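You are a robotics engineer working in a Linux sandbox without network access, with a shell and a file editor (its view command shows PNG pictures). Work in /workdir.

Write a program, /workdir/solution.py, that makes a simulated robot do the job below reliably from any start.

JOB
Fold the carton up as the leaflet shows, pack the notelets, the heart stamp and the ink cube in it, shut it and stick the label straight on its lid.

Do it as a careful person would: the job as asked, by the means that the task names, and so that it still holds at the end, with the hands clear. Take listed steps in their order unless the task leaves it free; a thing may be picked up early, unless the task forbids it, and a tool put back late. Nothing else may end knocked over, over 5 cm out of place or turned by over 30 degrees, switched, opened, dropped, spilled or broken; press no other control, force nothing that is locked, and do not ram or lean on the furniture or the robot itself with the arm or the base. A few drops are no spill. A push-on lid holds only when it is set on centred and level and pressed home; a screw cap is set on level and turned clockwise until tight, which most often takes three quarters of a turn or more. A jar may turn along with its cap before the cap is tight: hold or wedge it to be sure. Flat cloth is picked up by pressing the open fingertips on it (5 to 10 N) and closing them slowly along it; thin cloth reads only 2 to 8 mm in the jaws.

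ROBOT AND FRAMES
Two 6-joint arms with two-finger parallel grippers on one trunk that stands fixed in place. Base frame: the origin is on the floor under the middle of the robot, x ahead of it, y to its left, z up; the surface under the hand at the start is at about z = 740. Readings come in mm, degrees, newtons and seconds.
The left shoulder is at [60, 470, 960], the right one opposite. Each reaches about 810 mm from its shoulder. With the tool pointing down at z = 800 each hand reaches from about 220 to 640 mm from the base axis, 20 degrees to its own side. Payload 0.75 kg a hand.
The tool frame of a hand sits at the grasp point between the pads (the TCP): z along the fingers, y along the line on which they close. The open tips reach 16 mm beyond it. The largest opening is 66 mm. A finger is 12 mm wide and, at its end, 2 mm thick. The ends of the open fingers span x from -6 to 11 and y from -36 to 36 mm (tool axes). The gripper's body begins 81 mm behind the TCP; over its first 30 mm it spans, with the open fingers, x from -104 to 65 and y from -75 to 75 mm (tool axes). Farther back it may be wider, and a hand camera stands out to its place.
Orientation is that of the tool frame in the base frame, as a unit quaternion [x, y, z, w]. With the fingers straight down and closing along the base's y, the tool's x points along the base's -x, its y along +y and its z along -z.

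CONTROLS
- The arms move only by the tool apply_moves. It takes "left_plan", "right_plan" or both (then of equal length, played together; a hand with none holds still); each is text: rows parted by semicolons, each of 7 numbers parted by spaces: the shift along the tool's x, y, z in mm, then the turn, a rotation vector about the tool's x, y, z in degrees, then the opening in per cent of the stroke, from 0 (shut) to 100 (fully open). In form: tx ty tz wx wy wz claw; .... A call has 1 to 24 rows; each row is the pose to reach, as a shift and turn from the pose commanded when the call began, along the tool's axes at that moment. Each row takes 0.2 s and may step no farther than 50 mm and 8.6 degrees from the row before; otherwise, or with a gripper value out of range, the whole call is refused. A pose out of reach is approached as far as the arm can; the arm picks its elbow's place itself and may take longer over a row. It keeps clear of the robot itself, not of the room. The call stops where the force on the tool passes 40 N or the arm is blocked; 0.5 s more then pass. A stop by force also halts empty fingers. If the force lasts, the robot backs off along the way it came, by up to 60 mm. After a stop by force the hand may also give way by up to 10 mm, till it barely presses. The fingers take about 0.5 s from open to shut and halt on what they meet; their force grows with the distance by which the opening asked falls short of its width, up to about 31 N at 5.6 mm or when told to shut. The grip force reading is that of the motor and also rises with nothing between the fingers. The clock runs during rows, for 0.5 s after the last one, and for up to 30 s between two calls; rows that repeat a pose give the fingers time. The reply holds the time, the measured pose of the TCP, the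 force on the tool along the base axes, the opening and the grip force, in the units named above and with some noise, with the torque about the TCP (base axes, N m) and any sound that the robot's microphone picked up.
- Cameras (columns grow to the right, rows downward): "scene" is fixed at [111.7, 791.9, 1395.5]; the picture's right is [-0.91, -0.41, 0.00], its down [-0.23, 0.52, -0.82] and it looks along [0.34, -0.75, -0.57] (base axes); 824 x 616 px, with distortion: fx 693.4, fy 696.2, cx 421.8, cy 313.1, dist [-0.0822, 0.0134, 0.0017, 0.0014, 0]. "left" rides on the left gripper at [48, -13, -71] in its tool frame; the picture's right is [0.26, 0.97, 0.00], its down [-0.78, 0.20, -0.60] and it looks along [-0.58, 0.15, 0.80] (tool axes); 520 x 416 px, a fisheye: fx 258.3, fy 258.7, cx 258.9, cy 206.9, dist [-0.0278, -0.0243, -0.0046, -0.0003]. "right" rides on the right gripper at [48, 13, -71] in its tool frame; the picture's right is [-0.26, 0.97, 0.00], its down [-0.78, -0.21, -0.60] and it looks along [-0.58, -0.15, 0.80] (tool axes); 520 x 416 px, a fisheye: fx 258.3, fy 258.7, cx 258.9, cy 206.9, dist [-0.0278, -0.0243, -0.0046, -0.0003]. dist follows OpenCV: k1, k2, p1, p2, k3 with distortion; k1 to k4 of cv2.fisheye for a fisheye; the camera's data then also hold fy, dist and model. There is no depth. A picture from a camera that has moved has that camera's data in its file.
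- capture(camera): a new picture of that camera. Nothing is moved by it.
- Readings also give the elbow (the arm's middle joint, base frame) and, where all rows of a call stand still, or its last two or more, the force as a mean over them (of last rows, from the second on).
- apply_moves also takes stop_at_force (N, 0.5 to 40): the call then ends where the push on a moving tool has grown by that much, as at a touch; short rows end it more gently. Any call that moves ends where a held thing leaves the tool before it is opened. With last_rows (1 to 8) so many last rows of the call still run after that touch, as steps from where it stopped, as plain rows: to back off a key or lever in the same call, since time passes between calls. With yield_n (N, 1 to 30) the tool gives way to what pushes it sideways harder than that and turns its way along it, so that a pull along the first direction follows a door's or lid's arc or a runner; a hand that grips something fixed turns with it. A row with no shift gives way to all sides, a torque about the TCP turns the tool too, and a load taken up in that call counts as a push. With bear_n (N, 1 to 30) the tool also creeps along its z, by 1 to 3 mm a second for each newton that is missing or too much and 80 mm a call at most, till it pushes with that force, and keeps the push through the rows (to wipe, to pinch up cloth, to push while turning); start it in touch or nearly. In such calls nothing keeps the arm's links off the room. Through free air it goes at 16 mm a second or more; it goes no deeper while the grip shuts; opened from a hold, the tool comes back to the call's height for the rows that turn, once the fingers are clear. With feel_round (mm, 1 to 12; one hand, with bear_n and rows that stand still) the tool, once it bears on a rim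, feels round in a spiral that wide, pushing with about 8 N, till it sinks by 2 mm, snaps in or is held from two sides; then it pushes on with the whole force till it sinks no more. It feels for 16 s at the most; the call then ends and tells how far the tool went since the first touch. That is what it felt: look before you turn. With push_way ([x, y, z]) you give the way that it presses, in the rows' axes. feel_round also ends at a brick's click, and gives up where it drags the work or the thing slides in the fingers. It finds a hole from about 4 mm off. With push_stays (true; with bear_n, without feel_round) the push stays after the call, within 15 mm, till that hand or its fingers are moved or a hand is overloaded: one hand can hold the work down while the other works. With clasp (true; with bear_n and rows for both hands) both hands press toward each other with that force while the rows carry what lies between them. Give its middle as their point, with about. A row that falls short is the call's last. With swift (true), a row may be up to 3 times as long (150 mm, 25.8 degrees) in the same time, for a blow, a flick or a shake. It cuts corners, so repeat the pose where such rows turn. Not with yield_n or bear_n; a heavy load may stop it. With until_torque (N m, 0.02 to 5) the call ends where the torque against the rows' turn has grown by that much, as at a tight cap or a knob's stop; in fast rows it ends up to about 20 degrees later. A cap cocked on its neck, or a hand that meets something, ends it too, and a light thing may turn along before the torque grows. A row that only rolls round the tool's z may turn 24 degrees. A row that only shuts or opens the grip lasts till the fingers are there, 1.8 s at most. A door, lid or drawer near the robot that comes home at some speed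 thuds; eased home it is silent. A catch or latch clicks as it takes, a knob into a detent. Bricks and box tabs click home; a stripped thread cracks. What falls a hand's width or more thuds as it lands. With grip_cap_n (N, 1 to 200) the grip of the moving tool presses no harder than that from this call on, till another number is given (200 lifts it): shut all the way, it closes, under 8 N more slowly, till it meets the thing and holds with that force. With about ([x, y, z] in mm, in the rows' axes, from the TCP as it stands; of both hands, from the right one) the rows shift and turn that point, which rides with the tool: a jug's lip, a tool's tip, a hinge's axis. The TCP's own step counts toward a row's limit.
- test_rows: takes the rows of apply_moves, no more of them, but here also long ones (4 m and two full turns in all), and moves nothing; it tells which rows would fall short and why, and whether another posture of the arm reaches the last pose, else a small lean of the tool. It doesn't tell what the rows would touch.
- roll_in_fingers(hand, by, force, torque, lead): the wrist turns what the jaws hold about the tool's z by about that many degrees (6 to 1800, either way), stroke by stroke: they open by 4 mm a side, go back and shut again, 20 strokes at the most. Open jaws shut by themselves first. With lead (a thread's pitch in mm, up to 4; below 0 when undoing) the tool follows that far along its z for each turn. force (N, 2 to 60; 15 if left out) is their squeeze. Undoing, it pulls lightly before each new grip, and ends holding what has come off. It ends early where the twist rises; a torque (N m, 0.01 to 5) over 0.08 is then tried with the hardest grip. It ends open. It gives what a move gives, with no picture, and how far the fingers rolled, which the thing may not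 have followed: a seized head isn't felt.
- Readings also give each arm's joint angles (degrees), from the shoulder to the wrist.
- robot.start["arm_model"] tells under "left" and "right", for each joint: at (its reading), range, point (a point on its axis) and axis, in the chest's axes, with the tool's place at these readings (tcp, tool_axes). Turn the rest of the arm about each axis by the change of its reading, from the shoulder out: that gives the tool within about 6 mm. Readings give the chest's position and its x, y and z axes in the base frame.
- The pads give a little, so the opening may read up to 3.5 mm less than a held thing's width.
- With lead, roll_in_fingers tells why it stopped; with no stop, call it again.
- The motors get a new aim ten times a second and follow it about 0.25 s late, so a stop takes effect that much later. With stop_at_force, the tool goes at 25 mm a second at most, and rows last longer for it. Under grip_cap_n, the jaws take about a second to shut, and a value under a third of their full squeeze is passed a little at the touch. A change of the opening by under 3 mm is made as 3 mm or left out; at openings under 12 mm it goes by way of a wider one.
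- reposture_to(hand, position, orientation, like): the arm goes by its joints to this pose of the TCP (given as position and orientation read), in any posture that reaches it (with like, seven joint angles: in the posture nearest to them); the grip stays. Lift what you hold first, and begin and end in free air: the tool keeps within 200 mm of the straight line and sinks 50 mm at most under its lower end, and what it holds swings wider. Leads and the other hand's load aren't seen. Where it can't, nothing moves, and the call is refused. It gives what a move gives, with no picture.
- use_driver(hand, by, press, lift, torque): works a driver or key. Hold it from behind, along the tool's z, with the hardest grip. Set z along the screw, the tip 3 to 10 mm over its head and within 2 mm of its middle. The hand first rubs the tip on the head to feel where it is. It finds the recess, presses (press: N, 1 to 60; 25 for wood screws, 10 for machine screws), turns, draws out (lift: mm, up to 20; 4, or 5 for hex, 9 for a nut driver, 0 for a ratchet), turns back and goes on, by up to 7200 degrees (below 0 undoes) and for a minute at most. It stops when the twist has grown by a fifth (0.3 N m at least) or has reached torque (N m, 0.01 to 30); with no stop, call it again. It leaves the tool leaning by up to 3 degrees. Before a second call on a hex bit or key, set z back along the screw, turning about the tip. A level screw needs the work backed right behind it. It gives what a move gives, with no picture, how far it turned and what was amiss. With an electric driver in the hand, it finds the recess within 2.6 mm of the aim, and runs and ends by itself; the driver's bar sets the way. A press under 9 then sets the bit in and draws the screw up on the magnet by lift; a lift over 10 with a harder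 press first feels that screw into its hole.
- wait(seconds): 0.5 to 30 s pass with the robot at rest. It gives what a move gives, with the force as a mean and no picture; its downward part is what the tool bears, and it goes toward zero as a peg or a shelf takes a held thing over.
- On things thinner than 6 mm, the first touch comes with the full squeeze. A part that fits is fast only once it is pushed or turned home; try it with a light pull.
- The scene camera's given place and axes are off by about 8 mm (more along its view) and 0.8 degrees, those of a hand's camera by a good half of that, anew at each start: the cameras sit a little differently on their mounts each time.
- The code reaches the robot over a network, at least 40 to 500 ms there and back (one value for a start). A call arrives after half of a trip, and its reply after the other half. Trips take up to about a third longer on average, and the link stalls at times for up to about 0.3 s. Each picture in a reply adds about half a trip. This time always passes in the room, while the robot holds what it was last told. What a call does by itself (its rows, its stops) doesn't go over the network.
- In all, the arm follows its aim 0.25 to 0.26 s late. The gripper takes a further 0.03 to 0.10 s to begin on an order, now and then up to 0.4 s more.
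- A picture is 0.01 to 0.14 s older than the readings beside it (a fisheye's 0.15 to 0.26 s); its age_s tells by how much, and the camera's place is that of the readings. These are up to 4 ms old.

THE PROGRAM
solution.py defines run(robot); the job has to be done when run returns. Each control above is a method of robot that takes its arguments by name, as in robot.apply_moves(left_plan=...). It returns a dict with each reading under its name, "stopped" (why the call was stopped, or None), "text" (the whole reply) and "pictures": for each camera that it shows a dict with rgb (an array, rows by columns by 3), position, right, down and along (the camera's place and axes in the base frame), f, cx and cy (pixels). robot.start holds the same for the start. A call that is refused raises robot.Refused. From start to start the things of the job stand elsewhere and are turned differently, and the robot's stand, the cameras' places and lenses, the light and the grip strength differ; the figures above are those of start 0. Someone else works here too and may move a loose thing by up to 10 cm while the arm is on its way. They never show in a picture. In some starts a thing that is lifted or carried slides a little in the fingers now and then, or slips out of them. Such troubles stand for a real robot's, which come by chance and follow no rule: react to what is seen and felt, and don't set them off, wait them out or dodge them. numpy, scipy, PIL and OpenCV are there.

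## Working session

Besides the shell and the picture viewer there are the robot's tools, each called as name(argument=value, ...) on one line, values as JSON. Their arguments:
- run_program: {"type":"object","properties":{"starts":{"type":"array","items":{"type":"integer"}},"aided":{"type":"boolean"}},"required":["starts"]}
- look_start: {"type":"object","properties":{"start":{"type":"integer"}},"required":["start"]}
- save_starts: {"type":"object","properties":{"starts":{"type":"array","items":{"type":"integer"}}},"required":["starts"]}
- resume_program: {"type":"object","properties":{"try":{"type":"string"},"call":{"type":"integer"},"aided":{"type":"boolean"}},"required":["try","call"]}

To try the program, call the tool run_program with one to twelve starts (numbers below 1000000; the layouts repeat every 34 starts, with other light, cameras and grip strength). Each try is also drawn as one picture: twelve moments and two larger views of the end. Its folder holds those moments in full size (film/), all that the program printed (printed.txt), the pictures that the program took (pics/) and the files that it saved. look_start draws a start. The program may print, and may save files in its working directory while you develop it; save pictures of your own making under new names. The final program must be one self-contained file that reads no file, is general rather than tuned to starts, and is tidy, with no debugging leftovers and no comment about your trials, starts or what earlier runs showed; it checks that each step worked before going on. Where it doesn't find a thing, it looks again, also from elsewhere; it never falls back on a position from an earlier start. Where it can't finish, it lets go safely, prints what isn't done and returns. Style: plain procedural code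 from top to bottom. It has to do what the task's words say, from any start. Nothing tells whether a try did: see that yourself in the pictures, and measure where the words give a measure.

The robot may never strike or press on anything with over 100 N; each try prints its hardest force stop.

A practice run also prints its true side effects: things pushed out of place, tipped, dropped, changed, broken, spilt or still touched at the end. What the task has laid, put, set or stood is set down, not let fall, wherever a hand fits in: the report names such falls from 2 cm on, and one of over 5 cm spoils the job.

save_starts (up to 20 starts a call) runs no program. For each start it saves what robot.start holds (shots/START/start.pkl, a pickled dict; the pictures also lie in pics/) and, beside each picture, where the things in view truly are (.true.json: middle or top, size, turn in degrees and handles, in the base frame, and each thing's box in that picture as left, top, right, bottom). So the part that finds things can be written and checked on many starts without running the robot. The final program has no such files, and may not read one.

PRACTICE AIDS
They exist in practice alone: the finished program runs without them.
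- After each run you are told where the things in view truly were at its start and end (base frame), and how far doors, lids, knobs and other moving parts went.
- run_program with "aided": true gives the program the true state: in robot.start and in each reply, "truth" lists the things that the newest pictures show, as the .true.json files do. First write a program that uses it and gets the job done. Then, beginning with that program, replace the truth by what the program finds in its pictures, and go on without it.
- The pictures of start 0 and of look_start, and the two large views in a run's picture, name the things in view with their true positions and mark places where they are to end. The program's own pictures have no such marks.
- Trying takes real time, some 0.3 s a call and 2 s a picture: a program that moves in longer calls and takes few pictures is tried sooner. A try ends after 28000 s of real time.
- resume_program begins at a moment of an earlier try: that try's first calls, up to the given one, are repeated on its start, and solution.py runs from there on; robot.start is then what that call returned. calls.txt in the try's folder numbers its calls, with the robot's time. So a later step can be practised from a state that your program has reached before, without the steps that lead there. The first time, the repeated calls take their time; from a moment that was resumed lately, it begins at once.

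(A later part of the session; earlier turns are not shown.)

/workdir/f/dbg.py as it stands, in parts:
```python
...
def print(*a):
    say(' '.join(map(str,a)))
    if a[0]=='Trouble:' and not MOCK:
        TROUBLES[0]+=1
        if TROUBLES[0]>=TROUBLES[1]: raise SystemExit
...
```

```bash
cd /workdir/runs; python3 - <<'E'
import re,glob,collections,numpy as np
D=collections.defaultdict(list)
for r in sorted(glob.glob('07[89]_start*')+glob.glob('081_start*')):
    for l in open(r+'/log.txt'):
        m=re.match(r"\s+(\d+) \[(.*?)\] (.*)",l)
        if not m or "'" not in m[2]: continue
        for f in re.findall(r' f\[(.*?)\]',m[3]):
            v=np.array(f.split(),float);D[m[2].replace("'","")].append((np.linalg.norm(v),r[-3:],int(m[1])))
for k,v in D.items():
    a=np.array([x[0] for x in v])
    if a.max()>31: print(k,len(a),'>30:',(a>30).sum(),'>35:',(a>35).sum(),[(round(x[0]),x[1],x[2]) for x in sorted(v)[::-1][:5]])
E
for n in 189 190; do grep -B8 -A3 "^Trouble" 081_start$n/log.txt | sed "s/[][']//g; s/  */ /g" | grep -v "look, look" | cut -c1-200; echo; done
```

```text
arrange, drag, drag 474 >30: 2 >35: 0 [(35, '190', 60), (34, '190', 194), (30, '175', 481), (28, '175', 482), (26, '189', 79)]
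raise_wall, lift_edge, pinch 510 >30: 60 >35: 4 [(36, '179', 125), (35, '153', 127), (35, '152', 82), (35, '185', 136), (35, '162', 80)]
lift_edge, pinch, wait 284 >30: 78 >35: 9 [(37, '190', 448), (36, '138', 344), (36, '153', 128), (36, '152', 324), (36, '165', 353)]
set_back_wall 504 >30: 7 >35: 0 [(32, '174', 133), (31, '146', 161), (31, '192', 205), (31, '160', 139), (31, '152', 192)]
raise_side, lift_edge, pinch 432 >30: 57 >35: 15 [(39, '192', 493), (38, '169', 379), (37, '171', 359), (37, '189', 464), (36, '184', 395)]
roll_side, go 406 >30: 2 >35: 2 [(38, '192', 709), (37, '192', 626), (24, '192', 837), (24, '192', 801), (23, '192', 796)]
roll_side 402 >30: 1 >35: 0 [(31, '192', 802), (24, '192', 836), (23, '178', 482), (23, '192', 795), (23, '192', 802)]
roll_side, latch, go 336 >30: 4 >35: 1 [(36, '192', 893), (34, '192', 904), (32, '192', 1057), (31, '192', 1068), (29, '192', 803)]
roll_side, latch 2704 >30: 28 >35: 12 [(40, '192', 1170), (39, '192', 812), (38, '192', 1159), (37, '192', 902), (37, '192', 823)]
 179 r q0.93 332 -39 -79 eNone fr 3/nan rfe 24/nan
 180 raise_wall, travel l-143.5 0.5 3. e-4.2 -2.6 -2.9 w66.0 g1 f 2. -2. 14. r107.9 -70.4 74.8 e-0.7 1.5 3.3 w39.8 g0 f 4. 4. -4. 
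 181 raise_wall, go l-143.5 0.5 3. e-4.2 -2.6 -2.9 w66.0 g0 f 2. -3. 14. r104.8 -69. 18.2 e-0.8 3. 2.3 w39.8 g0 f-4. -4. 4. 
 182 raise_wall, go l-143.5 0.5 3. e-4.2 -2.6 -2.9 w66.0 g0 f 3. -2. 15. r 67.9 -68.2 30.7 e-0.9 2.8 2.8 w39.8 g0 f-0. -1. -6. 
 183 raise_wall, close_under l-143.2 0.2 3.3 e-3.9 -2.9 -2.6 w65.8 g0 f-2. 1. 4. r 82. -70.8 19. e-2.7 0.2 2.2 w1.0 g22 f-1. -1. 2. 
 NOTE 183 stopped stopped in row 8 (left hand): the force on the tool passed its limit at 40 N (the readings are from after the stop); the commanded pose is now the mea
 NOTE 183 stopped in row 8 (left hand) the force on the tool passed its limit at 40 N (the readings are from after the stop); the commanded pose is now the measured one
Trouble: stopped in row 8 (left hand): the force on the tool passed its limit at 40 N (the readings are from after the stop); the commanded pose is now the measured one
 184 back_off, press l-143.1 0.2 3.3 e 0.1 -0. 0. w65.8 g0 f-1. 2. 3. r 81.9 -70.8 19. e-0. 0. 0. w1.0 g22 f-0. -1. 1. 
 185 back_off l-143.1 0.2 3.4 e 0.1 -0. 0.1 w65.8 g0 f-0. 1. 2. r 81.8 -70.5 19.2 e-0.2 0.3 0.2 w21.1 g0 f1. 2. 1. 
 186 back_off, go l-142.8 0.2 3.6 e0.5 0. 0.3 w66.0 g0 f-1. 1. 2. r101.6 -78. 62.1 e-0.3 -0.9 0.1 w21.1 g0 f 3. 4. -6. 

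 56 drag, touch, travel l-111.5 1.3 3.3 e-0.7 -0.9 -0.6 w0.0 g17 f 2. -3. 13. r114.6 8. 78.2 e-2.1 2.5 1.5 w0.0 g17 f-4. -3. 3. 
 57 drag, touch, go l-111.5 1.3 3.3 e-0.7 -0.9 -0.6 w0.0 g17 f 2. -4. 12. r112.7 0.7 13.5 e0.7 0.7 3. w0.0 g16 f2. 0. 3. 
 58 drag, touch, go l-111.6 1.3 3.3 e-0.8 -1. -0.6 w0.0 g17 f 2. -3. 13. r112.2 0.8 4.9 e0.2 0.8 2.4 w0.0 g17 f-1. -1. 4. 
 59 drag, touch, press l-111.6 1.3 3.3 e-0.8 -1. -0.6 w0.0 g16 f 1. -2. 12. r111.7 2.6 4.6 e-0.4 1.8 -0.3 w0.0 g17 f0. 0. 1. 
 60 arrange, drag, drag l-92.7 -16.5 2.5 e-13.9 7. -0.7 w0.0 g16 f 2. 12. 20. r118. 87.7 0.1 e 7.1 -6.8 -4.5 w0.0 g16 f-26. -2. 23. 
 61 drag, release, press l-117.8 11.1 4.3 e 2.1 -3.5 1.8 w0.0 g16 f 4. -7. 1. r116.7 -1.1 0.9 e 4.9 -3.7 -3.8 w0.0 g0 f 3. 1. -0. 
 NOTE 61 stopped stopped in row 2 (right hand): the force on the tool passed its limit at 40 N (the readings are from after the stop); the commanded pose is now the me
 NOTE 61 stopped in row 2 (right hand) the force on the tool passed its limit at 40 N (the readings are from after the stop); the commanded pose is now the measured one
Trouble: stopped in row 2 (right hand): the force on the tool passed its limit at 40 N (the readings are from after the stop); the commanded pose is now the measured one
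 62 back_off, press l-117.9 11. 4. e-0.2 -0.1 -0.3 w0.0 g16 f 3. -5. 0. r115.9 -1.6 0.9 e-0.8 -0.5 0. w0.0 g0 f3. 0. 0. 
 63 back_off l-119.3 12.2 4.1 e-1.4 1.2 0.1 w20.0 g0 f-4. 10. 2. r116. -2. 0.8 e-0.7 -0.8 -0.1 w0.0 g0 f2. 0. 0. 
 64 back_off, go l-128.3 5.3 45.6 e-3.4 -1. -7.4 w20.0 g0 f 6. -14. -5. r115.9 -2.1 0.8 e-0.7 -0.9 -0.1 w0.0 g1 f 3. -0. 2. 
```

```bash
cd /workdir/f; ls; wc -l a.py b.py c.py d.py e.py g.py; cat a.py
```

```text
a.py
allmock
b
b.py
c.py
d.py
dbg.py
e.py
exp.py
fake.py
g.py
lg
off.py
old
sub.py
t1.py
t10.py
t11.py
t12.py
t13.py
t14.py
t15.py
t16.py
t17.py
t18.py
t19.py
t2.py
t20.py
t21.py
t22.py
t23.py
t24.py
t25.py
t26.py
t27.py
t28.py
t29.py
t3.py
t30.py
t4.py
t5.py
t6.py
t7.py
t8.py
t9.py
x1.py
x2.py
x3.py
x4.py
  298 a.py
  226 b.py
  286 c.py
  166 d.py
  364 e.py
  755 g.py
 2095 total
import re
from functools import lru_cache
from itertools import product

import numpy as np
import cv2
from scipy.optimize import least_squares, minimize
from scipy.spatial import cKDTree
from scipy.spatial.distance import cdist
from scipy.spatial.transform import Rotation as Rot

HANDS = ('left', 'right')
SIDE = {'left': -1, 'right': 1}          # the sign of u on each hand's side of the carton
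OTHER = {'left': 'right', 'right': 'left'}
JOINTS = [0, 1, 3, 4, 5, 6]
UPPER_ARM, FOREARM, HAND, ELBOW = 305.9, 300.0, 200.0, 11.2   # three lengths, and the elbow's reading when it is straight
TABLE = 740.0
CARD = 1.5
DOWN = np.diag([-1.0, 1.0, -1.0])
TIP = np.array([2.7, 0.0, 16.5])         # middle of the shut fingertips, tool axes
STICK = np.array([0.12, 0.72, 0.46, 0.16, 0.20, 0.19])   # degrees that a joint trails its command
SAG = np.array([0.0, 1.05, 0.48, -0.07, 0.0, 0.0])       # degrees that it hangs below its command
STIFF = np.array([43.0, 265.0, 227.0, 78.0, 37.0, 10.4])  # N m per radian
S = {}


class Failed(Exception):
    pass


# ---------------------------------------------------------------- geometry

def unit(v):
    v = np.asarray(v, float)
    return v / np.linalg.norm(v)


def rot(axis, deg):
    if isinstance(axis, str):
        axis = np.eye(3)['xyz'.index(axis)]
    return cv2.Rodrigues(unit(axis) * np.radians(deg))[0]


def from_vec(deg):
    return cv2.Rodrigues(np.radians(np.asarray(deg, float)))[0]


def to_vec(R):
    return Rot.from_matrix(R).as_rotvec(degrees=True)


def axes(z, y):
    """Tool axes with the fingers along z that close as nearly along y as they can."""
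    z = unit(z)
    x = unit(np.cross(y, z))
    return np.column_stack([x, np.cross(z, x), z])


# ---------------------------------------------------------------- the arms

def forward(h, q, jacobian=False):
    m = S['model'][h]
    R, t, points, ways = np.eye(3), np.zeros(3), [], []
    for point, axis, turn in zip(m['point'], m['axis'], np.radians(q - m['at'])):
        points.append(R @ point + t)
        ways.append(R @ axis)
        r = cv2.Rodrigues(axis * turn)[0]
        t = t + R @ (point - r @ point)
        R = R @ r
    p = R @ m['tcp'] + t
    if jacobian:
        return p, R @ m['axes'], np.vstack([np.cross(ways, p - np.array(points)).T, 100 * np.array(ways).T]), points
    return p, R @ m['axes']


def inverse(h, p, R, q):
    """Joint angles near q for a pose, and by how much they miss it."""
    q = np.array(q, float)
    for _ in range(40):
        p0, R0, J, _ = forward(h, q, True)
        miss = np.r_[p - p0, 100 * np.radians(to_vec(R @ R0.T))]
        if np.linalg.norm(miss) < 0.01:
            break
        step = np.linalg.solve(J.T @ J + np.eye(6), J.T @ miss)
        q += np.degrees(step) * 0.4 / max(0.4, abs(step).max())
    return q, np.linalg.norm(miss)


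def next_joints(h, p, R, q):
    """Like inverse, for the next row of a path: near a straight wrist the forearm rolls little and the hand leans a bit instead."""
    start, q = q, np.array(q, float)
    for _ in range(25):
        p0, R0, J, _ = forward(h, q, True)
        J[:3] += np.cross(J[3:].T / 100, R0 @ TIP).T
        drag = 40 * max(0, 1 - abs(q[4] - S['offset'][h][4]) / 20)
        J = np.vstack([J, np.eye(6)[3] * drag])
        miss = np.r_[p - p0 + (R - R0) @ TIP, 100 * np.radians(to_vec(R @ R0.T)), drag * np.radians(start[3] - q[3])]
        step = np.linalg.solve(J.T @ J + np.eye(6), J.T @ miss)
        q += np.degrees(step) * 0.4 / max(0.4, abs(step).max())
        if abs(step).max() < 1e-5:
            break
    return q, max(np.linalg.norm(miss[:3]), np.linalg.norm(miss[3:6]) / 14)


def margin(h, q):
    limits = S['model'][h]['range']
    return np.minimum(q - limits[:, 0], limits[:, 1] - q).min(-1)


def postures(h, p, R):
    """The joint angles of the usual posture for any array of poses, and the degrees (or millimetres of reach) to spare."""
    x, y, z = np.moveaxis(p - HAND * R[..., 2] - S['model'][h]['point'][1], -1, 0)
    heading, out = np.arctan2(y, x), np.hypot(x, y)
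    span = np.hypot(out, z)
    upper = np.arctan2(z, out) + np.arccos(np.clip((span ** 2 + UPPER_ARM ** 2 - FOREARM ** 2) / (2 * UPPER_ARM * span), -1, 1))
    fore = np.arctan2(z - UPPER_ARM * np.sin(upper), out - UPPER_ARM * np.cos(upper))
    along = np.stack([np.cos(fore) * np.cos(heading), np.cos(fore) * np.sin(heading), np.sin(fore)], -1)
    across = np.stack([-np.sin(heading), np.cos(heading), 0 * heading], -1)
    W = np.stack([along, across, np.cross(across, along)], -2) @ R
    roll, bend, spin = np.arctan2(W[..., 1, 2], W[..., 2, 2]), np.arccos(np.clip(W[..., 0, 2], -1, 1)), np.arctan2(W[..., 0, 1], -W[..., 0, 0])
    q = np.degrees(np.stack([SIDE[h] * heading, -upper, upper - fore, SIDE[h] * roll, bend, SIDE[h] * spin], -1))
    q += np.array([0, 90 - ELBOW, ELBOW, 0, 0, 0]) - S['offset'][h]
    return q, np.minimum(margin(h, q), UPPER_ARM + FOREARM - 3 - span)


def read_pose(h):
    r = S['reply']
    return np.array(r[h + '_position'], float), Rot.from_quat(r[h + '_orientation']).as_matrix()


def read_joints(h):
    return inverse(h, *read_pose(h), np.array(S['reply'][h + '_joint angles'])[JOINTS])[0]


def opening(h):
    return S['reply'][h + '_width']


def wait(seconds):
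    S['reply'] = S['robot'].wait(seconds=seconds)


def now(h):
    """Where the tool truly is."""
    return forward(h, read_joints(h) + S['offset'][h])


def begin(robot):
    S.update(robot=robot, reply=robot.start, model={}, offset={}, mount={}, command={}, joints={}, lead={}, trim={}, grip={},
             adrift=set(HANDS), clicked=False, load={}, holds={}, packed=[], lean=dict.fromkeys(HANDS, 1.6), shunned=[], tint={},
             place=np.array([350.0, 0.0, -90.0]), angles=dict.fromkeys(NAMES[1:], 0.0), unsure={},
             things={'stand': box((-10, 0, 645), 0, (400, 2000, 400))})
    S['given mount'] = {}
    chest = np.array(robot.start['chest position'])
    for h in HANDS:
        m = robot.start['arm_model'][h]
        S['model'][h] = dict(at=np.array(m['at'])[JOINTS], range=np.array(m['range'])[JOINTS],
                             point=np.array(m['point'])[JOINTS] + chest, axis=[unit(m['axis'][j]) for j in JOINTS],
                             tcp=m['tcp'] + chest, axes=Rot.from_matrix(np.transpose(m['tool_axes'])).as_matrix())
        p, R = read_pose(h)
        c, Rc = given_pose(robot.start['pictures'][h])
        S['mount'][h] = S['given mount'][h] = (R.T @ (c - p), R.T @ Rc)
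        S['offset'][h] = np.zeros(6)
        S['command'][h] = (p, R)
        S['joints'][h] = read_joints(h)
        S['lead'][h] = np.zeros(6)
        S['trim'][h] = np.zeros(6)
        S['grip'][h] = 100.0


def aim(h):
    """The true pose that the hand was last sent to."""
    return forward(h, S['joints'][h] + S['offset'][h])


def restate(h):
    """Give a hand its commanded pose anew: after a stop the robot counts from where the hand is."""
    p, R = S['command'][h]
    try:
        S['reply'] = S['robot'].reposture_to(hand=h, position=list(p), orientation=list(Rot.from_matrix(R).as_quat()),
                                             like=S['reply'][h + '_joint angles'])
    except S['robot'].Refused:
        return
    S['adrift'].discard(h)
    if S['reply']['stopped']:
        S['adrift'].update(HANDS)


def send(rows, **options):
    """Play rows of commanded poses (p, R, grip), for one hand or both."""
    while all(rows.values()):
        fine = {h: [S['command'][h] + (S['grip'][h],)] for h in rows}
        for row in zip(*rows.values()):
            count = max(len(between(fine[h][-1], pose, 49, 8.4, np.zeros(3))) for h, pose in zip(rows, row))
            for h, pose in zip(rows, row):
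                fine[h] += between(fine[h][-1], pose, 49, 8.4, np.zeros(3), count)
        plans = {h + '_plan': '; '.join(' '.join('%.3f' % v for v in np.r_[R0.T @ (p - p0), to_vec(R0.T @ R), g]) for p, R, g in poses[:24])
                 for h, ((p0, R0, _), *poses) in fine.items()}
        S['reply'] = reply = S['robot'].apply_moves(**plans, **options)
        S['clicked'] |= 'click' in str(reply.get('heard'))
        stop = reply['stopped']
        done = int(re.search(r'row (\d+)', stop)[1]) if stop and 'row' in stop else 24
        for h, poses in fine.items():
            p, R, S['grip'][h] = poses[:done + 1][-1]
            S['command'][h], rows[h] = (p, R), poses[done + 1:]
        if stop and 'left the tool' in stop:
            # Card that springs from between the fingers is no reason to end.
            S['adrift'].update(HANDS)
            for h in HANDS * 3:
                if h in S['adrift']:
                    restate(h)
            for h in list(S['adrift']):
                wanted, S['command'][h] = S['command'][h], forward(h, read_joints(h) - SAG)
                send({h: [wanted + (S['grip'][h],)]})
        elif stop or any('out of reach' in key for key in reply):
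            for h in HANDS:
                S['joints'][h], S['lead'][h] = read_joints(h), np.zeros(6)
                S['command'][h] = forward(h, S['joints'][h] - SAG)
            S['adrift'].update(HANDS)
            raise Failed(stop or 'a pose was out of reach')


def strain(h, q, force, point=TIP):
    """How far the joints' commands must lie ahead for a point of the tool to push with this force."""
    _, R, J, _ = forward(h, q + S['offset'][h], True)
    return np.degrees(J.T @ np.r_[force, np.cross(R @ point, force) / 100] / 1000 / STIFF)


def press(h, force, point=TIP, shares=(1,)):
    """Stay where the hand is and push with this force."""
    q = S['joints'][h] = read_joints(h)
    S['lead'][h] = np.zeros(6)
    send({h: [forward(h, q - SAG + strain(h, q, share * np.array(force, float), point)) + (S['grip'][h],) for share in shares]})


def follow(paths, rest=1, push={}, **options):
    """Take the hands through true poses (p, R, grip), one to a row, leading each joint by its friction."""
    rows, ends = {}, {}
    count = max(map(len, paths.values())) + rest
    for h, path in paths.items():
        q, lead, rows[h] = S['joints'][h], S['lead'][h], []
        for p, R, g in path:
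            new, miss = next_joints(h, p, R, q + S['offset'][h])
            new -= S['offset'][h]
            if miss > 1 or margin(h, new) < 1.2:
                raise Failed('the %s hand does not reach %s %s' % (h, np.round(p), np.round(new)))
            lead = np.clip(lead + 4 * (new - q), -STICK, STICK)
            q = new
            rows[h].append(forward(h, q + lead - SAG + S['trim'][h] + (strain(h, q, *push[h]) if h in push else 0)) + (g,))
        rows[h] += rows[h][-1:] * (count - len(path))
        ends[h] = q, lead
    for h in ends:
        S['joints'][h], S['lead'][h] = ends[h]
    send(rows, **options)


def between(a, b, step=25.0, turn=6.0, point=TIP, least=1):
    """Poses from a (left out) to b, with the given point of the tool on a straight line."""
    start, end = a[0] + a[1] @ point, b[0] + b[1] @ point
    w = to_vec(a[1].T @ b[1])
    n = int(max(least, np.ceil(np.linalg.norm(end - start) / step), np.ceil(np.linalg.norm(w) / turn)))
    path = []
    for t in np.arange(1, n + 1) / n:
        R = a[1] @ from_vec(w * t)
        path.append((start + t * (end - start) - R @ point, R, b[2]))
    return path


def route(h, poses, step=25.0, turn=6.0):
    """Rows through the poses (p, R) or (p, R, grip), from where the hand was last sent."""
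    path, last = [], aim(h) + (S['grip'][h],)
    for pose in poses:
        pose = (np.asarray(pose[0], float), pose[1], pose[2] if len(pose) > 2 else last[2])
        path += between(last, pose, step, turn)
        last = pose
    return path


def go(h, *poses, step=25.0, turn=6.0, **options):
    follow({h: route(h, poses, step, turn)}, **options)


def settle(h, within=0.8, tries=4):
    """In free air, nudge the joints until the fingertips are where they were sent."""
    for _ in range(tries):
        (p, R), (p0, R0) = aim(h), now(h)
        if np.linalg.norm(p + R @ TIP - p0 - R0 @ TIP) < within:
            break
        miss = S['joints'][h] - read_joints(h)
        lead = S['lead'][h].copy()
        for j in np.flatnonzero(abs(miss) > 0.04):
            if lead[j] * np.sign(miss[j]) < 0.9 * STICK[j]:
                lead[j] = np.sign(miss[j]) * STICK[j]
                S['trim'][h][j] *= 0.5
            else:
                S['trim'][h][j] += 0.8 * miss[j]
        S['lead'][h] = lead
        send({h: [forward(h, S['joints'][h] + lead - SAG + S['trim'][h]) + (S['grip'][h],)] * 2})
```

```bash
cd /workdir/f; cat b.py c.py
```

```text
# ---------------------------------------------------------------- the carton's panels

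def mirrored(half):
    return half + [(-u, v) for u, v in half[::-1] if u]


# name: (parent, a point of its crease, the way from the crease to its free end, outline), all on the flat blank
PANELS = {
    'base': (None, (0, 0), (1, 0), mirrored([(75.7, -46), (75.7, 46)])),
    'front': ('base', (0, -46), (0, -1), mirrored([(0, -86), (6, -88), (10.5, -92), (12, -95.5), (73.4, -95.5), (73.4, -46)])),
    'back': ('base', (0, 46), (0, 1), mirrored([(73.4, 46), (73.4, 96)])),
    'lid': ('back', (0, 96), (0, 1), mirrored([(67.5, 96), (67.5, 185.5)])),
    'tuck': ('lid', (0, 185.5), (0, 1), mirrored([(63, 185.5), (63, 208), (60, 219), (53, 226), (43, 229)])),
}
for hand, s in SIDE.items():
    for part, parent, u, corners in [
            ('front ear', 'front', 73.4, [(73.4, -93.5), (92, -93.5), (114.5, -79), (114.5, -53), (111, -49), (73.4, -49)]),
            ('back ear', 'back', 73.4, [(73.4, 49), (111, 49), (114.5, 53), (114.5, 79), (92, 93.5), (73.4, 93.5)]),
            ('outer', 'base', 75.7, [(75.7, -46.5), (125.7, -46.5), (125.7, 46.5), (75.7, 46.5)]),
            ('top', hand + ' outer', 125.7, [(125.7, -44), (130.6, -43.3), (130.6, 43.3), (125.7, 44)]),
            ('inner', hand + ' top', 130.6, [(130.6, -43.3), (179, -41), (179, 41), (130.6, 43.3)]),
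            ('wing', 'lid', 67.5, [(67.5, 98), (76, 99), (90, 107), (100, 118), (107, 130), (109.5, 140), (109.5, 164), (67.5, 180)])]:
        PANELS[hand + ' ' + part] = (parent, (s * u, 0), (s, 0), [(s * a, b) for a, b in corners[::s]])


def fold(angles):
    """For each panel, the turn and shift that take it from the flat blank to its place in the carton's frame."""
    poses = {None: (np.eye(3), np.zeros(3))}
    for name, (parent, point, way, _) in PANELS.items():
        R, t = poses[parent]
        r = rot([way[1], -way[0], 0], angles.get(name, 0.0))
        c = np.array([point[0], point[1], CARD / 2])
        poses[name] = (R @ r, t + R @ (c - r @ c))
    return poses


def spread(corners, step=5.0):
    corners = np.array(corners, 'float32')
    low, high = corners.min(0), corners.max(0)
    grid = np.stack(np.meshgrid(*[np.linspace(a, b, int((b - a) / step) + 2) for a, b in zip(low, high)]), -1).reshape(-1, 2)
    inside = [cv2.pointPolygonTest(corners, tuple(p), True) > -0.3 for p in grid.tolist()]
    return np.c_[grid[inside], np.full(sum(inside), CARD / 2)]


SKIN = {name: spread(panel[3]) for name, panel in PANELS.items()}


@lru_cache(None)
def hand_balls(h, width):
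    """Balls (x, y, z, radius) in the tool's axes that fill the hand."""
    balls = []
    for side in (-1, 1):
        for s in (2, 7, 13, 20, 28, 37, 47, 58, 70, 84):
            r, wide = 1.2 + 0.15 * s, s if s < 80 else 45
            for x in np.linspace(-2.5 - 0.22 * wide + r, 8 + 0.3 * wide - r, 3):
                balls.append((x, side * (width / 2 + r), 16.5 - s, r))
        balls += [(x, side * y, -97, 16) for x in (-14, 14) for y in (12, 36, 60)]
    balls += [(0, 0, z, 32) for z in (-112, -140, -170, -200)]
    balls += [(54, 14 * SIDE[h], -78, 11), (-50, 0, -127, 18), (-82, 0, -122, 28)]
    return np.array(balls)


# ---------------------------------------------------------------- moving through free air

def box(centre, yaw, size, slope=0):
    return np.array(centre, float), rot('z', yaw) @ rot('x', slope), np.array(size) / 2


def box_gap(points, centre, R, half):
    beyond = abs((points - centre) @ R) - half
    return np.linalg.norm(np.maximum(beyond, 0), axis=-1) + np.minimum(beyond.max(-1), 0)


def clearance(points):
    """How far points are from the nearest of the things round the carton; below zero inside one."""
    return np.min([box_gap(points, *thing) for thing in S['things'].values()], 0)


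def hand_at(h, pose):
    balls = hand_balls(h, round(pose[2] * 0.66))
    return np.c_[balls[:, :3] @ pose[1].T + pose[0], balls[:, 3]]


def body(h, q, grip):
    """Balls that fill the hand, what it carries and the forearm, in the base frame."""
    p, R, _, joints = forward(h, q + S['offset'][h], True)
    arm = [np.r_[joints[4] + (joints[2] - joints[4]) * k, 36] for k in np.linspace(0, 1, 8)]
    load = [np.r_[p + R @ [0, 0, 30 if S['load'][h][0] == 'label' else 6], 34]] if h in S['load'] else []
    return np.vstack([hand_at(h, (p, R, grip))] + arm + load)


def carton_points():
    origin, M = frame(S['place'])
    return np.vstack([SKIN[name] @ R.T + t for name, (R, t) in fold(S['angles']).items() if name]) @ M.T + origin


def apart(h, balls):
    """How far a hand's balls are from the other arm."""
    others = body(OTHER[h], S['joints'][OTHER[h]], S['grip'][OTHER[h]])
    return (cdist(balls[:, :3], others[:, :3]) - balls[:, 3:] - others[:, 3]).min()


def room(h, q, grip, tree):
    """How far the hand in this posture is from the nearest thing; the tree holds the carton's points."""
    balls = body(h, q, grip)
    gaps = [tree.query(balls[:, :3])[0], clearance(balls[:, :3]), balls[:, 2] - TABLE]
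    return min((np.min(gaps, 0) - balls[:, 3]).min(), apart(h, balls))


def posture(h, p, R):
    q, spare = postures(h, p, R)
    return q if spare > 1.5 else None


def is_free(h, pose, least=15):
    q = posture(h, *pose[:2])
    return q is not None and room(h, q, pose[2], cKDTree(carton_points())) > least


def swing(h, stops):
    """Joint angles, one set to a row, through the given ones."""
    rows = []
    for a, b in zip(stops, stops[1:]):
        (p0, R0), (p1, R1) = forward(h, a), forward(h, b)
        n = int(max(abs(b - a).max() / 7.5, np.linalg.norm(p1 - p0) / 42, np.linalg.norm(to_vec(R0.T @ R1)) / 7.5)) + 1
        rows += [a + (b - a) * t for t in np.arange(1, n + 1) / n]
    return rows


def travel(h, pose):
    """Take a hand to a pose by the shortest of several ways that keeps clear of things."""
    start, goal = S['joints'][h], posture(h, *pose[:2])
    if goal is None:
        raise Failed('the %s hand does not reach %s' % (h, np.round(pose[0])))
    grip = S['grip'][h] if h in S['load'] else pose[2]
    if OTHER[h] not in S['holds'] and apart(h, body(h, goal, grip)) < 10:
        stand_aside(OTHER[h])
    tree = cKDTree(carton_points())
    vias = []
    for q in (start, goal):
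        p, R = forward(h, q + S['offset'][h])
        shifts = [[0, 0, 45], [0, 0, 100], [0, 0, 160], -50 * R[:, 2], [-25, -SIDE[h] * 70, 60], [-50, -SIDE[h] * 110, 130]]
        vias.append([[]] + [[v] for v in (posture(h, p + shift, R) for shift in shifts) if v is not None and v[4] > min(25, q[4] - 3)])
    ways = sorted((swing(h, [start] + a + b + [goal]) for a in vias[0] for b in vias[1]), key=len)
    first, last = room(h, start, S['grip'][h], tree), room(h, goal, grip, tree)
    best = (-np.inf, None)
    for way in ways:
        spare = np.inf
        for i, q in enumerate(way):
            wanted = min(18, first + 3 * i, last + 3 * (len(way) - 1 - i))
            spare = min(spare, room(h, q, grip if i > 1 else S['grip'][h], tree) - wanted)
            if spare <= best[0]:
                break
        else:
            best = (spare, way)
        if best[0] > -2:
            break
    follow({h: [forward(h, q + S['offset'][h]) + (grip if i else S['grip'][h],) for i, q in enumerate(best[1] + [goal])]}, rest=0)
    (p, R), (p0, R0) = aim(h), now(h)
    if h in S['adrift'] or np.linalg.norm(p + R @ TIP - p0 - R0 @ TIP) > 25:
        restate(h)


# ---------------------------------------------------------------- poses at the carton

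def frame(place):
    """Origin and axes of the carton (u to the right, v to the lid, z up) from x, y and yaw."""
    return np.array([place[0], place[1], TABLE]), rot('z', place[2])


def tilt(du, dv, az):
    """Tool axes in the carton's frame: the hand leans du degrees toward +u and dv toward +v; its camera is on the side az."""
    z = unit([-np.tan(np.radians(du)), -np.tan(np.radians(dv)), -1])
    return axes(z, np.cross(z, [np.cos(np.radians(az)), np.sin(np.radians(az)), 0]))


def own(h):
    """The direction of a hand's own side in the carton's frame, in degrees."""
    return 90 - 90 * SIDE[h]


def at(u, v, z, R, grip=None, point=TIP):
    """The pose that puts a point of the tool at (u, v, z) of the carton's frame, with the axes R of that frame."""
    origin, M = frame(S['place'])
    return (origin + M @ [u, v, z] - M @ R @ point, M @ R) + (() if grip is None else (grip,))


def over(x, y, z, R):
    """The pose with the open fingertips z above a spot of the table, with axes R as for a carton that lies straight."""
    R = rot('z', -90) @ R
    return np.array([x, y, TABLE + z]) - R @ TIP, R, 100


def pad(R, way, width):
    """The tip of the finger that lies toward this way, in the tool's axes."""
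    return TIP + [0, np.sign(R[:, 1] @ way) * width / 2, 0]


def finger_at(u, v, z, R, way, width):
    return at(u, v, z, R, width / 0.66, pad(R, way, width))


def back(pose, distance, up=0):
    """A pose drawn back along its fingers, and raised."""
    return (pose[0] - distance * pose[1][:, 2] + [0, 0, up],) + pose[1:]


def opened(pose, width):
    return pose[:2] + (width / 0.66,)


def local(h, point=TIP):
    """Where a point of the tool is in the carton's frame."""
    (origin, M), (p, R) = frame(S['place']), now(h)
    return M.T @ (p + R @ point - origin)


def sweep(pose, who, marks, step):
    """The poses pose(who, mark) for marks in small steps on from the first of the given ones."""
    marks, path = np.array(marks, float), []
    for a, b in zip(marks, marks[1:]):
        n = int(np.linalg.norm(b - a) / step) + 1
        path += [pose(who, a + (b - a) * t) for t in np.arange(1, n + 1) / n]
    return path


# ---------------------------------------------------------------- cameras

WOOD = np.array([118, 102, 80])   # the table's colour, which tells a camera's tint


def given_pose(pic):
    return np.array(pic['position'], float), Rot.from_matrix(np.transpose([pic['right'], pic['down'], pic['along']])).as_matrix()


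def project(pic, points, pose=None):
    """Pixels of base-frame points in a hand camera's fisheye picture."""
    c, R = pose or pic['pose']
    X, k = (points - c) @ R, pic['dist']
    r = np.hypot(X[..., 0], X[..., 1]) + 1e-9
    t = np.minimum(np.arctan2(r, X[..., 2]), 1.35)
    s = t * (1 + t ** 2 * (k[0] + t ** 2 * (k[1] + t ** 2 * (k[2] + t ** 2 * k[3])))) / r
    return np.stack([pic['f'] * X[..., 0] * s + pic['cx'], pic['fy'] * X[..., 1] * s + pic['cy']], -1)


def on_level(pic, pixels, z):
    """The points at height z that these pixels show."""
    d = (np.asarray(pixels, float) - [pic['cx'], pic['cy']]) / [pic['f'], pic['fy']]
    r, k = np.linalg.norm(d, axis=-1, keepdims=True) + 1e-9, pic['dist']
    angles = np.linspace(0, 1.35, 200)
    t = np.interp(r, angles * np.polyval([k[3], k[2], k[1], k[0], 1], angles ** 2), angles)
    c, R = pic['pose']
    rays = np.concatenate([d / r * np.sin(t), np.cos(t)], -1) @ R.T
    return c + rays * (z - c[2]) / np.minimum(rays[..., 2:], -0.05)


def sample(image, pixels, outside=0):
    pixels = pixels.astype('float32')
    return cv2.remap(image, pixels[..., 0], pixels[..., 1], cv2.INTER_LINEAR, borderValue=outside)


def camera_pose(h, q, offset=None, mount=None):
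    p, R = forward(h, q + (S['offset'][h] if offset is None else offset))
    c, Rc = mount or S['mount'][h]
    return p + R @ c, R @ Rc


def look(h):
    """A picture from a hand, once it has come to rest."""
    wait(0.5)
    pic = dict(S['robot'].capture(camera=h)['pictures'][h], hand=h)
    c, Rc = given_pose(pic)
    c0, R0 = S['given mount'][h]
    R = Rc @ R0.T
    pic['q'] = inverse(h, c - R @ c0, R, S['joints'][h])[0]
    pic['pose'] = camera_pose(h, pic['q'])
    pic['hands'] = np.vstack([body(k, read_joints(k), opening(k) / 0.66) for k in HANDS])
    return shade(pic)


def shade(pic):
    """Add to a picture its colours without the tint, how pink and light it is, where it shows card, and where the hands hide the view."""
    r, g, b = cv2.split(cv2.GaussianBlur(pic['rgb'].astype('float32'), (0, 0), 0.7))
    total = r + g + b + 30
    pic['pink'], pic['light'] = (b + 0.35 * r - 1.35 * g) / total, np.log(total)
    wood = (g - b > 0.03 * total) & (total > 220)
    level, bright = (np.median(pic['pink'][wood]), np.median(total[wood])) if wood.sum() > 2000 else (-0.05, 450)
    tint = S['tint'].setdefault(pic['hand'], np.median(pic['rgb'][wood], 0) / WOOD if wood.any() else np.ones(3))
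    pic['balanced'] = np.float32(pic['rgb'] * tint.mean() / tint)
    near = np.zeros(total.shape, 'uint8')
    X = (pic['hands'][:, :3] - pic['pose'][0]) @ pic['pose'][1]
    for pixel, point, radius in zip(project(pic, pic['hands'][:, :3]), X, pic['hands'][:, 3]):
        if point[2] > 0.3 * np.linalg.norm(point):
            cv2.circle(near, tuple(pixel.astype(int).tolist()), int(pic['f'] * (radius + 7) / np.linalg.norm(point)), 1, -1)
    dark = (total < 0.58 * bright) & ((near > 0) & (r - g < 0.13 * total) | (r - np.minimum(g, b) < 0.05 * total)) | (total < 0.17 * bright)
    dark = cv2.morphologyEx(cv2.medianBlur(dark.astype('uint8'), 5), cv2.MORPH_OPEN, np.ones((5, 5)))
    pic['hidden'] = cv2.dilate(dark, np.ones((3, 3))).astype('float32')
    pic['fingers'] = pic['hidden'] * near
    pic['card'] = ((pic['pink'] > level + 0.055) & (r - g > np.where(r > 248, 8, 0.025 * total))).astype('float32')
    pic['small'] = [cv2.resize(m, None, fx=0.25, fy=0.25, interpolation=cv2.INTER_AREA) for m in (pic['card'] * (1 - pic['hidden']), 1 - pic['hidden'])]
    return pic


# ---------------------------------------------------------------- following the carton in pictures

def line_points(corners, step):
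    """Points along the sides of an outline, and the way that each side runs."""
    points, ways = [], []
    corners = np.array(corners, float)
    for a, b in zip(corners, np.roll(corners, -1, 0)):
        length = np.linalg.norm(b - a)
        n = int(round(length / step))
        points += [a + t * (b - a) for t in (np.arange(n) + 0.5) / max(n, 1)]
        ways += [(b - a) / length] * n
    return np.array(points), np.array(ways)


def edge_table():
    """For points on all edges of the flat blank: the place, the edge's way, the panel, and whether it is that panel's crease."""
    rows = []
    for i, name in enumerate(NAMES):
        for point, way in zip(*line_points(PANELS[name][3], 5)):
            creases = [n for n in NAMES[1:] if name in (n, PANELS[n][0]) and abs((point - PANELS[n][1]) @ PANELS[n][2]) < 0.1
                       and cv2.pointPolygonTest(np.float32(PANELS[n][3]), tuple(point), True) > -0.1]
            if creases in ([], [name]):
                rows.append([*point, CARD / 2, *way, 0, i, len(creases)])
    rows = np.array(rows)
    return rows[:, :3], rows[:, 3:6], rows[:, 6].astype(int), rows[:, 7] > 0


def panel_map():
    """The number of the panel, from 1, at each half millimetre of the flat blank."""
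    image = np.zeros((1000, 1000), 'uint8')
    for i, name in enumerate(NAMES):
        cv2.fillPoly(image, [np.round(2 * np.array(PANELS[name][3]) + 500).astype('int32')], i + 1)
    return image


def carried_by(hinge, name):
    return name is not None and (name == hinge or carried_by(hinge, PANELS[name][0]))


NAMES = list(PANELS)
EDGE_POINT, EDGE_WAY, EDGE_PANEL, EDGE_CREASE = edge_table()
PANEL_MAP = panel_map()
CARRIES = np.array([[carried_by(hinge, name) for name in NAMES] for hinge in NAMES])
RINGS = [np.array([(*(a + t * (b - a)), CARD / 2) for a, b in zip(c, np.roll(c, -1, 0)) for t in np.arange(0, 1, 30 / (np.linalg.norm(b - a) + 1))])
         for c in (np.array(panel[3], float) for panel in PANELS.values())]


def placed(place, angles):
    """The turns and shifts that take each panel from the flat blank to the base frame."""
    origin, M = frame(place)
    turns, shifts = zip(*map(fold(angles).get, NAMES))
    return M @ np.array(turns), np.array(shifts) @ M.T + origin


def cast(eye, points, turns, shifts):
    """For the rays from the eye through the points: how far before each point a panel is met (-inf if none is)."""
    start = np.einsum('pi,pij->pj', eye - shifts, turns)[:, None]
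    ways = (points - eye) @ turns
    t = (CARD / 2 - start[..., 2]) / (ways[..., 2] + 1e-9)
    spot = np.clip(2 * (start[..., :2] + t[..., None] * ways[..., :2]) + 500.5, 0, 999).astype(int)
    met = (PANEL_MAP[spot[..., 1], spot[..., 0]] == np.arange(1, len(NAMES) + 1)[:, None]) & (t > 0)
    return np.where(met, 1 - t, -np.inf).max(0) * np.linalg.norm(points - eye, axis=1)


def find_edges(pic, place, angles, reach, panels, rim_only=False):
    """Search across each visible edge of these panels: its number, point, pixel, normal, the edge found (pixels off) and its strength."""
    turns, shifts = placed(place, angles)
    bent = np.array([abs(angles.get(name, 0)) > 30 for name in NAMES])
    index = np.flatnonzero(panels[EDGE_PANEL] & (bent[EDGE_PANEL] | ~EDGE_CREASE))
    eye, panel = pic['pose'][0], EDGE_PANEL[index]
    points = np.einsum('nij,nj->ni', turns[panel], EDGE_POINT[index]) + shifts[panel]
    ways = np.einsum('nij,nj->ni', turns[panel], EDGE_WAY[index])
    across = np.cross(points - eye, ways)
    slant = np.linalg.norm(across, axis=1, keepdims=True)
    across *= 3 / slant
    seen = (cast(eye, points, turns, shifts) < 2) & (slant[:, 0] > 0.3 * np.linalg.norm(points - eye, axis=1))
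    side = np.isfinite(cast(eye, points - across, turns, shifts)) * 1.0 - np.isfinite(cast(eye, points + across, turns, shifts))
    pixels = project(pic, points)
    normals = (project(pic, points + ways) - pixels)[:, ::-1] * [1, -1]
    normals *= np.sign(((project(pic, points + across) - pixels) * normals).sum(1, keepdims=True)) / (np.linalg.norm(normals, axis=1, keepdims=True) + 1e-9)
    s = np.arange(-reach - 3, reach + 3.1, 0.5)
    line = pixels[:, None] + s[:, None] * normals[:, None]
    hidden = cv2.dilate(sample(pic['hidden'], line, 1), np.ones((1, 11)))[:, 6:-6] > 0.2
    fall, step = [cv2.filter2D(sample(pic[key], line), -1, np.r_[np.ones(4), 0, -np.ones(4)][None] / 4)[:, 6:-6] for key in ('pink', 'light')]
    within = cv2.blur(sample(pic['card'], line), (13, 1))[:, 6:-6] > 0.6
    strength = np.where(side[:, None] != 0, side[:, None] * fall / 0.05, within * abs(step) / 0.14) * ~hidden
    best = (np.tanh(strength / 2) * (1 - 0.4 * (s[6:-6] / reach) ** 2)).argmax(1)
    before, peak, after = [strength[np.arange(len(best)), np.clip(best + k, 0, len(s) - 13)] for k in (-1, 0, 1)]
    off = s[6:-6][best] + 0.5 * np.clip((after - before) / (2 * abs(2 * peak - before - after) + 1e-6), -1, 1)
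    keep = seen & ~hidden[:, hidden.shape[1] // 2] & ((side != 0) | (not rim_only))
    return [v[keep] for v in (index, points, pixels, normals, off, np.clip(peak, 0, 1))]


def overlap(pic, place, angles):
    """How well the carton's outline covers the card in a picture, from 0 to 1."""
    card, valid = pic['small']
    drawn, printed = np.zeros((2,) + card.shape, 'uint8')
    for name, ring, R, t in zip(NAMES, RINGS, *placed(place, angles)):
        corners = [np.round(4 * project(pic, ring @ R.T + t) - 6).astype('int32')]
        cv2.fillPoly(drawn, corners, 1, shift=4)
        if name == 'lid' and (pic['pose'][0] - t) @ R[:, 2] < 0:
            cv2.fillPoly(printed, corners, 1, shift=4)
    card, valid = card * (1 - printed), valid * (1 - printed)
    both = (drawn * card).sum()
    return both / ((drawn * valid).sum() + card.sum() - both + 1)


def search_place(pic, angles, near=None):
    """Find the carton anywhere in a picture; returns its place and how well it fits."""
    count, labels, stats, _ = cv2.connectedComponentsWithStats((pic['small'][0] > 0.5).astype('uint8'))
    if count < 2:
        return None, 0
    spots = on_level(pic, np.argwhere(labels == 1 + stats[1:, 4].argmax())[:, ::-1] * 4 + 1.5, TABLE + 10)[:, :2]
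    middle = np.vstack([SKIN[name] @ R.T + t for name, R, t in zip(NAMES, *placed((0, 0, 0), angles))]).mean(0)
    yaws = np.arange(-180, 180, 30) if near is None else near[2] + np.arange(-50, 51, 25)
    guesses = [np.r_[np.median(spots, 0) - (rot('z', yaw) @ middle)[:2], yaw] for yaw in yaws]
    guesses += [] if near is None else [near]
    fits = [minimize(lambda x: -overlap(pic, x, angles), g, method='Nelder-Mead',
                     options=dict(initial_simplex=g + np.vstack([np.zeros(3), np.diag([25, 25, 10])]), xatol=1.5, fatol=1, maxfev=70)) for g in guesses]
    best = min(fits, key=lambda fit: fit.fun)
    return best.x, -best.fun


def fit_carton(pics, place, angles, panels, reaches, loose=()):
    """Move the place and the hinges' angles until the edges of these panels lie on those in the pictures."""
    x0 = np.r_[place, [angles.get(name, 0.0) for name in NAMES[1:]]]
    x = x0.copy()
    doubt = np.r_[20, 20, 10, [10 if name in loose else 2 if abs(angles.get(name, 0)) > 3 else 0.7 for name in NAMES[1:]]]
    for reach in reaches:
        angles = dict(zip(NAMES[1:], x[3:]))
        turns, shifts = placed(x[:3], angles)
        pivots = np.array([R @ [*PANELS[name][1], CARD / 2] + t for name, R, t in zip(NAMES, turns, shifts)])
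        spins = np.array([R @ [PANELS[name][2][1], -PANELS[name][2][0], 0] for name, R in zip(NAMES, turns)])
        spins[0] = 0, 0, 1
        found = []
        for pic in pics:
            index, points, pixels, normals, off, strength = find_edges(pic, x[:3], angles, reach, panels)
            slope = np.stack([((project(pic, points + d) - pixels) * normals).sum(1) for d in np.eye(3)], 1)
            turn = (np.cross(spins[:, None], points - pivots[:, None]) * slope).sum(2) * CARRIES[:, EDGE_PANEL[index]]
            found.append(np.c_[slope[:, :2], np.radians(turn.T), off, strength])
        found = np.vstack(found)
        J, off, strength = found[:, :-2], found[:, -2], found[:, -1]
        move = np.zeros(len(x))
        for _ in range(5):
            weight = 0.25 * (strength > 0.4) * strength / (1 + ((off - J @ move) / max(1, reach / 3)) ** 2)
            move = np.linalg.solve(J.T * weight @ J + np.diag(doubt ** -2.0), J.T * weight @ off + (x0 - x) / doubt ** 2)
        x += move
    good = (strength > 0.5) & (abs(off) < 2)
    return x[:3], dict(zip(NAMES[1:], x[3:])), good.sum() / max(len(good), 60)


def scan_hinge(pics, place, angles, hinge, low, high):
    """The angle of one hinge, within limits, at which its panels fit the pictures best."""
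    def merit(angle):
        trial = {**angles, hinge: angle}
        edges = sum((find_edges(pic, place, trial, 1.5, CARRIES[NAMES.index(hinge)])[5] - 0.7).sum() for pic in pics)
        return edges + 150 * sum(overlap(pic, place, trial) for pic in pics) - abs(angle - angles.get(hinge, 0)) / 15
    return max(np.arange(low, high + 1, 2.5), key=merit)


def track(pics, place, angles, open_hinges):
    """The carton's place and angles from pictures; open_hinges gives limits for the angles that are not known well."""
    firm = ~CARRIES[[NAMES.index(name) for name in open_hinges]].any(0)
    place, angles, _ = fit_carton(pics, place, angles, firm, (12, 8, 4))
    for name, (low, high) in open_hinges.items():
        angles[name] = scan_hinge(pics, place, angles, name, low, high)
    return fit_carton(pics, place, angles, np.ones(len(NAMES), bool), (7, 5, 3, 3), open_hinges)


def fit_rim(pic, place):
    """Fit the camera's pose to the flat blank's rim and keep the edges found with the picture; True if it fits."""
    origin, M = frame(place)
    for reach in (20, 14, 8, 4, 3):
        _, points, pixels, normals, off, strength = find_edges(pic, place, {}, reach, np.ones(len(NAMES), bool), rim_only=True)
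        points, pixels, normals = [v[strength > 0.6] for v in (points + [0, 0, 0.45], pixels + off[:, None] * normals, normals)]
        if len(points) < 70:
            return False
        c, R = pic['pose']

        def misses(x):
            return np.r_[((project(pic, points, (c + x[:3], from_vec(x[3:] / 2) @ R)) - pixels) * normals).sum(1), x * reach * 0.01]
        fit = least_squares(misses, np.zeros(6), loss='cauchy', f_scale=max(0.5, reach / 5))
        pic['pose'] = c + fit.x[:3], from_vec(fit.x[3:] / 2) @ R
    pic['rim'] = ((points - origin) @ M, pixels, normals)
    return np.median(abs(fit.fun[:-6])) < 0.7 and overlap(pic, place, {}) > 0.5


def calibrate(groups):
    """Fit the joints' offsets and the cameras' mounts to groups (place, pictures) of the flat blank; returns the last place and the misfit."""
    def unpack(x, h):
        c, R = S['given mount'][h]
        x = x[12 * HANDS.index(h):]
        return x[:6], (c + x[6:9], from_vec(x[9:12]) @ R)

    def misses(x):
        out = [x[:24] * np.tile([0.5] * 6 + [0.25] * 3 + [2.0] * 3, 2)]
        for place, (_, pics) in zip(x[24:].reshape(-1, 3), groups):
            origin, M = frame(place)
            for pic in pics:
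                local, pixels, normals = pic['rim']
                pose = camera_pose(pic['hand'], pic['q'], *unpack(x, pic['hand']))
                out.append(0.5 * ((project(pic, local @ M.T + origin, pose) - pixels) * normals).sum(1))
        return out
    x = least_squares(lambda x: np.concatenate(misses(x)), np.concatenate([np.zeros(24)] + [place for place, _ in groups]), loss='soft_l1').x
    for h in HANDS:
        S['offset'][h], S['mount'][h] = unpack(x, h)
    return x[-3:], max(2 * np.median(abs(pixels)) for pixels in misses(x)[1:])
```

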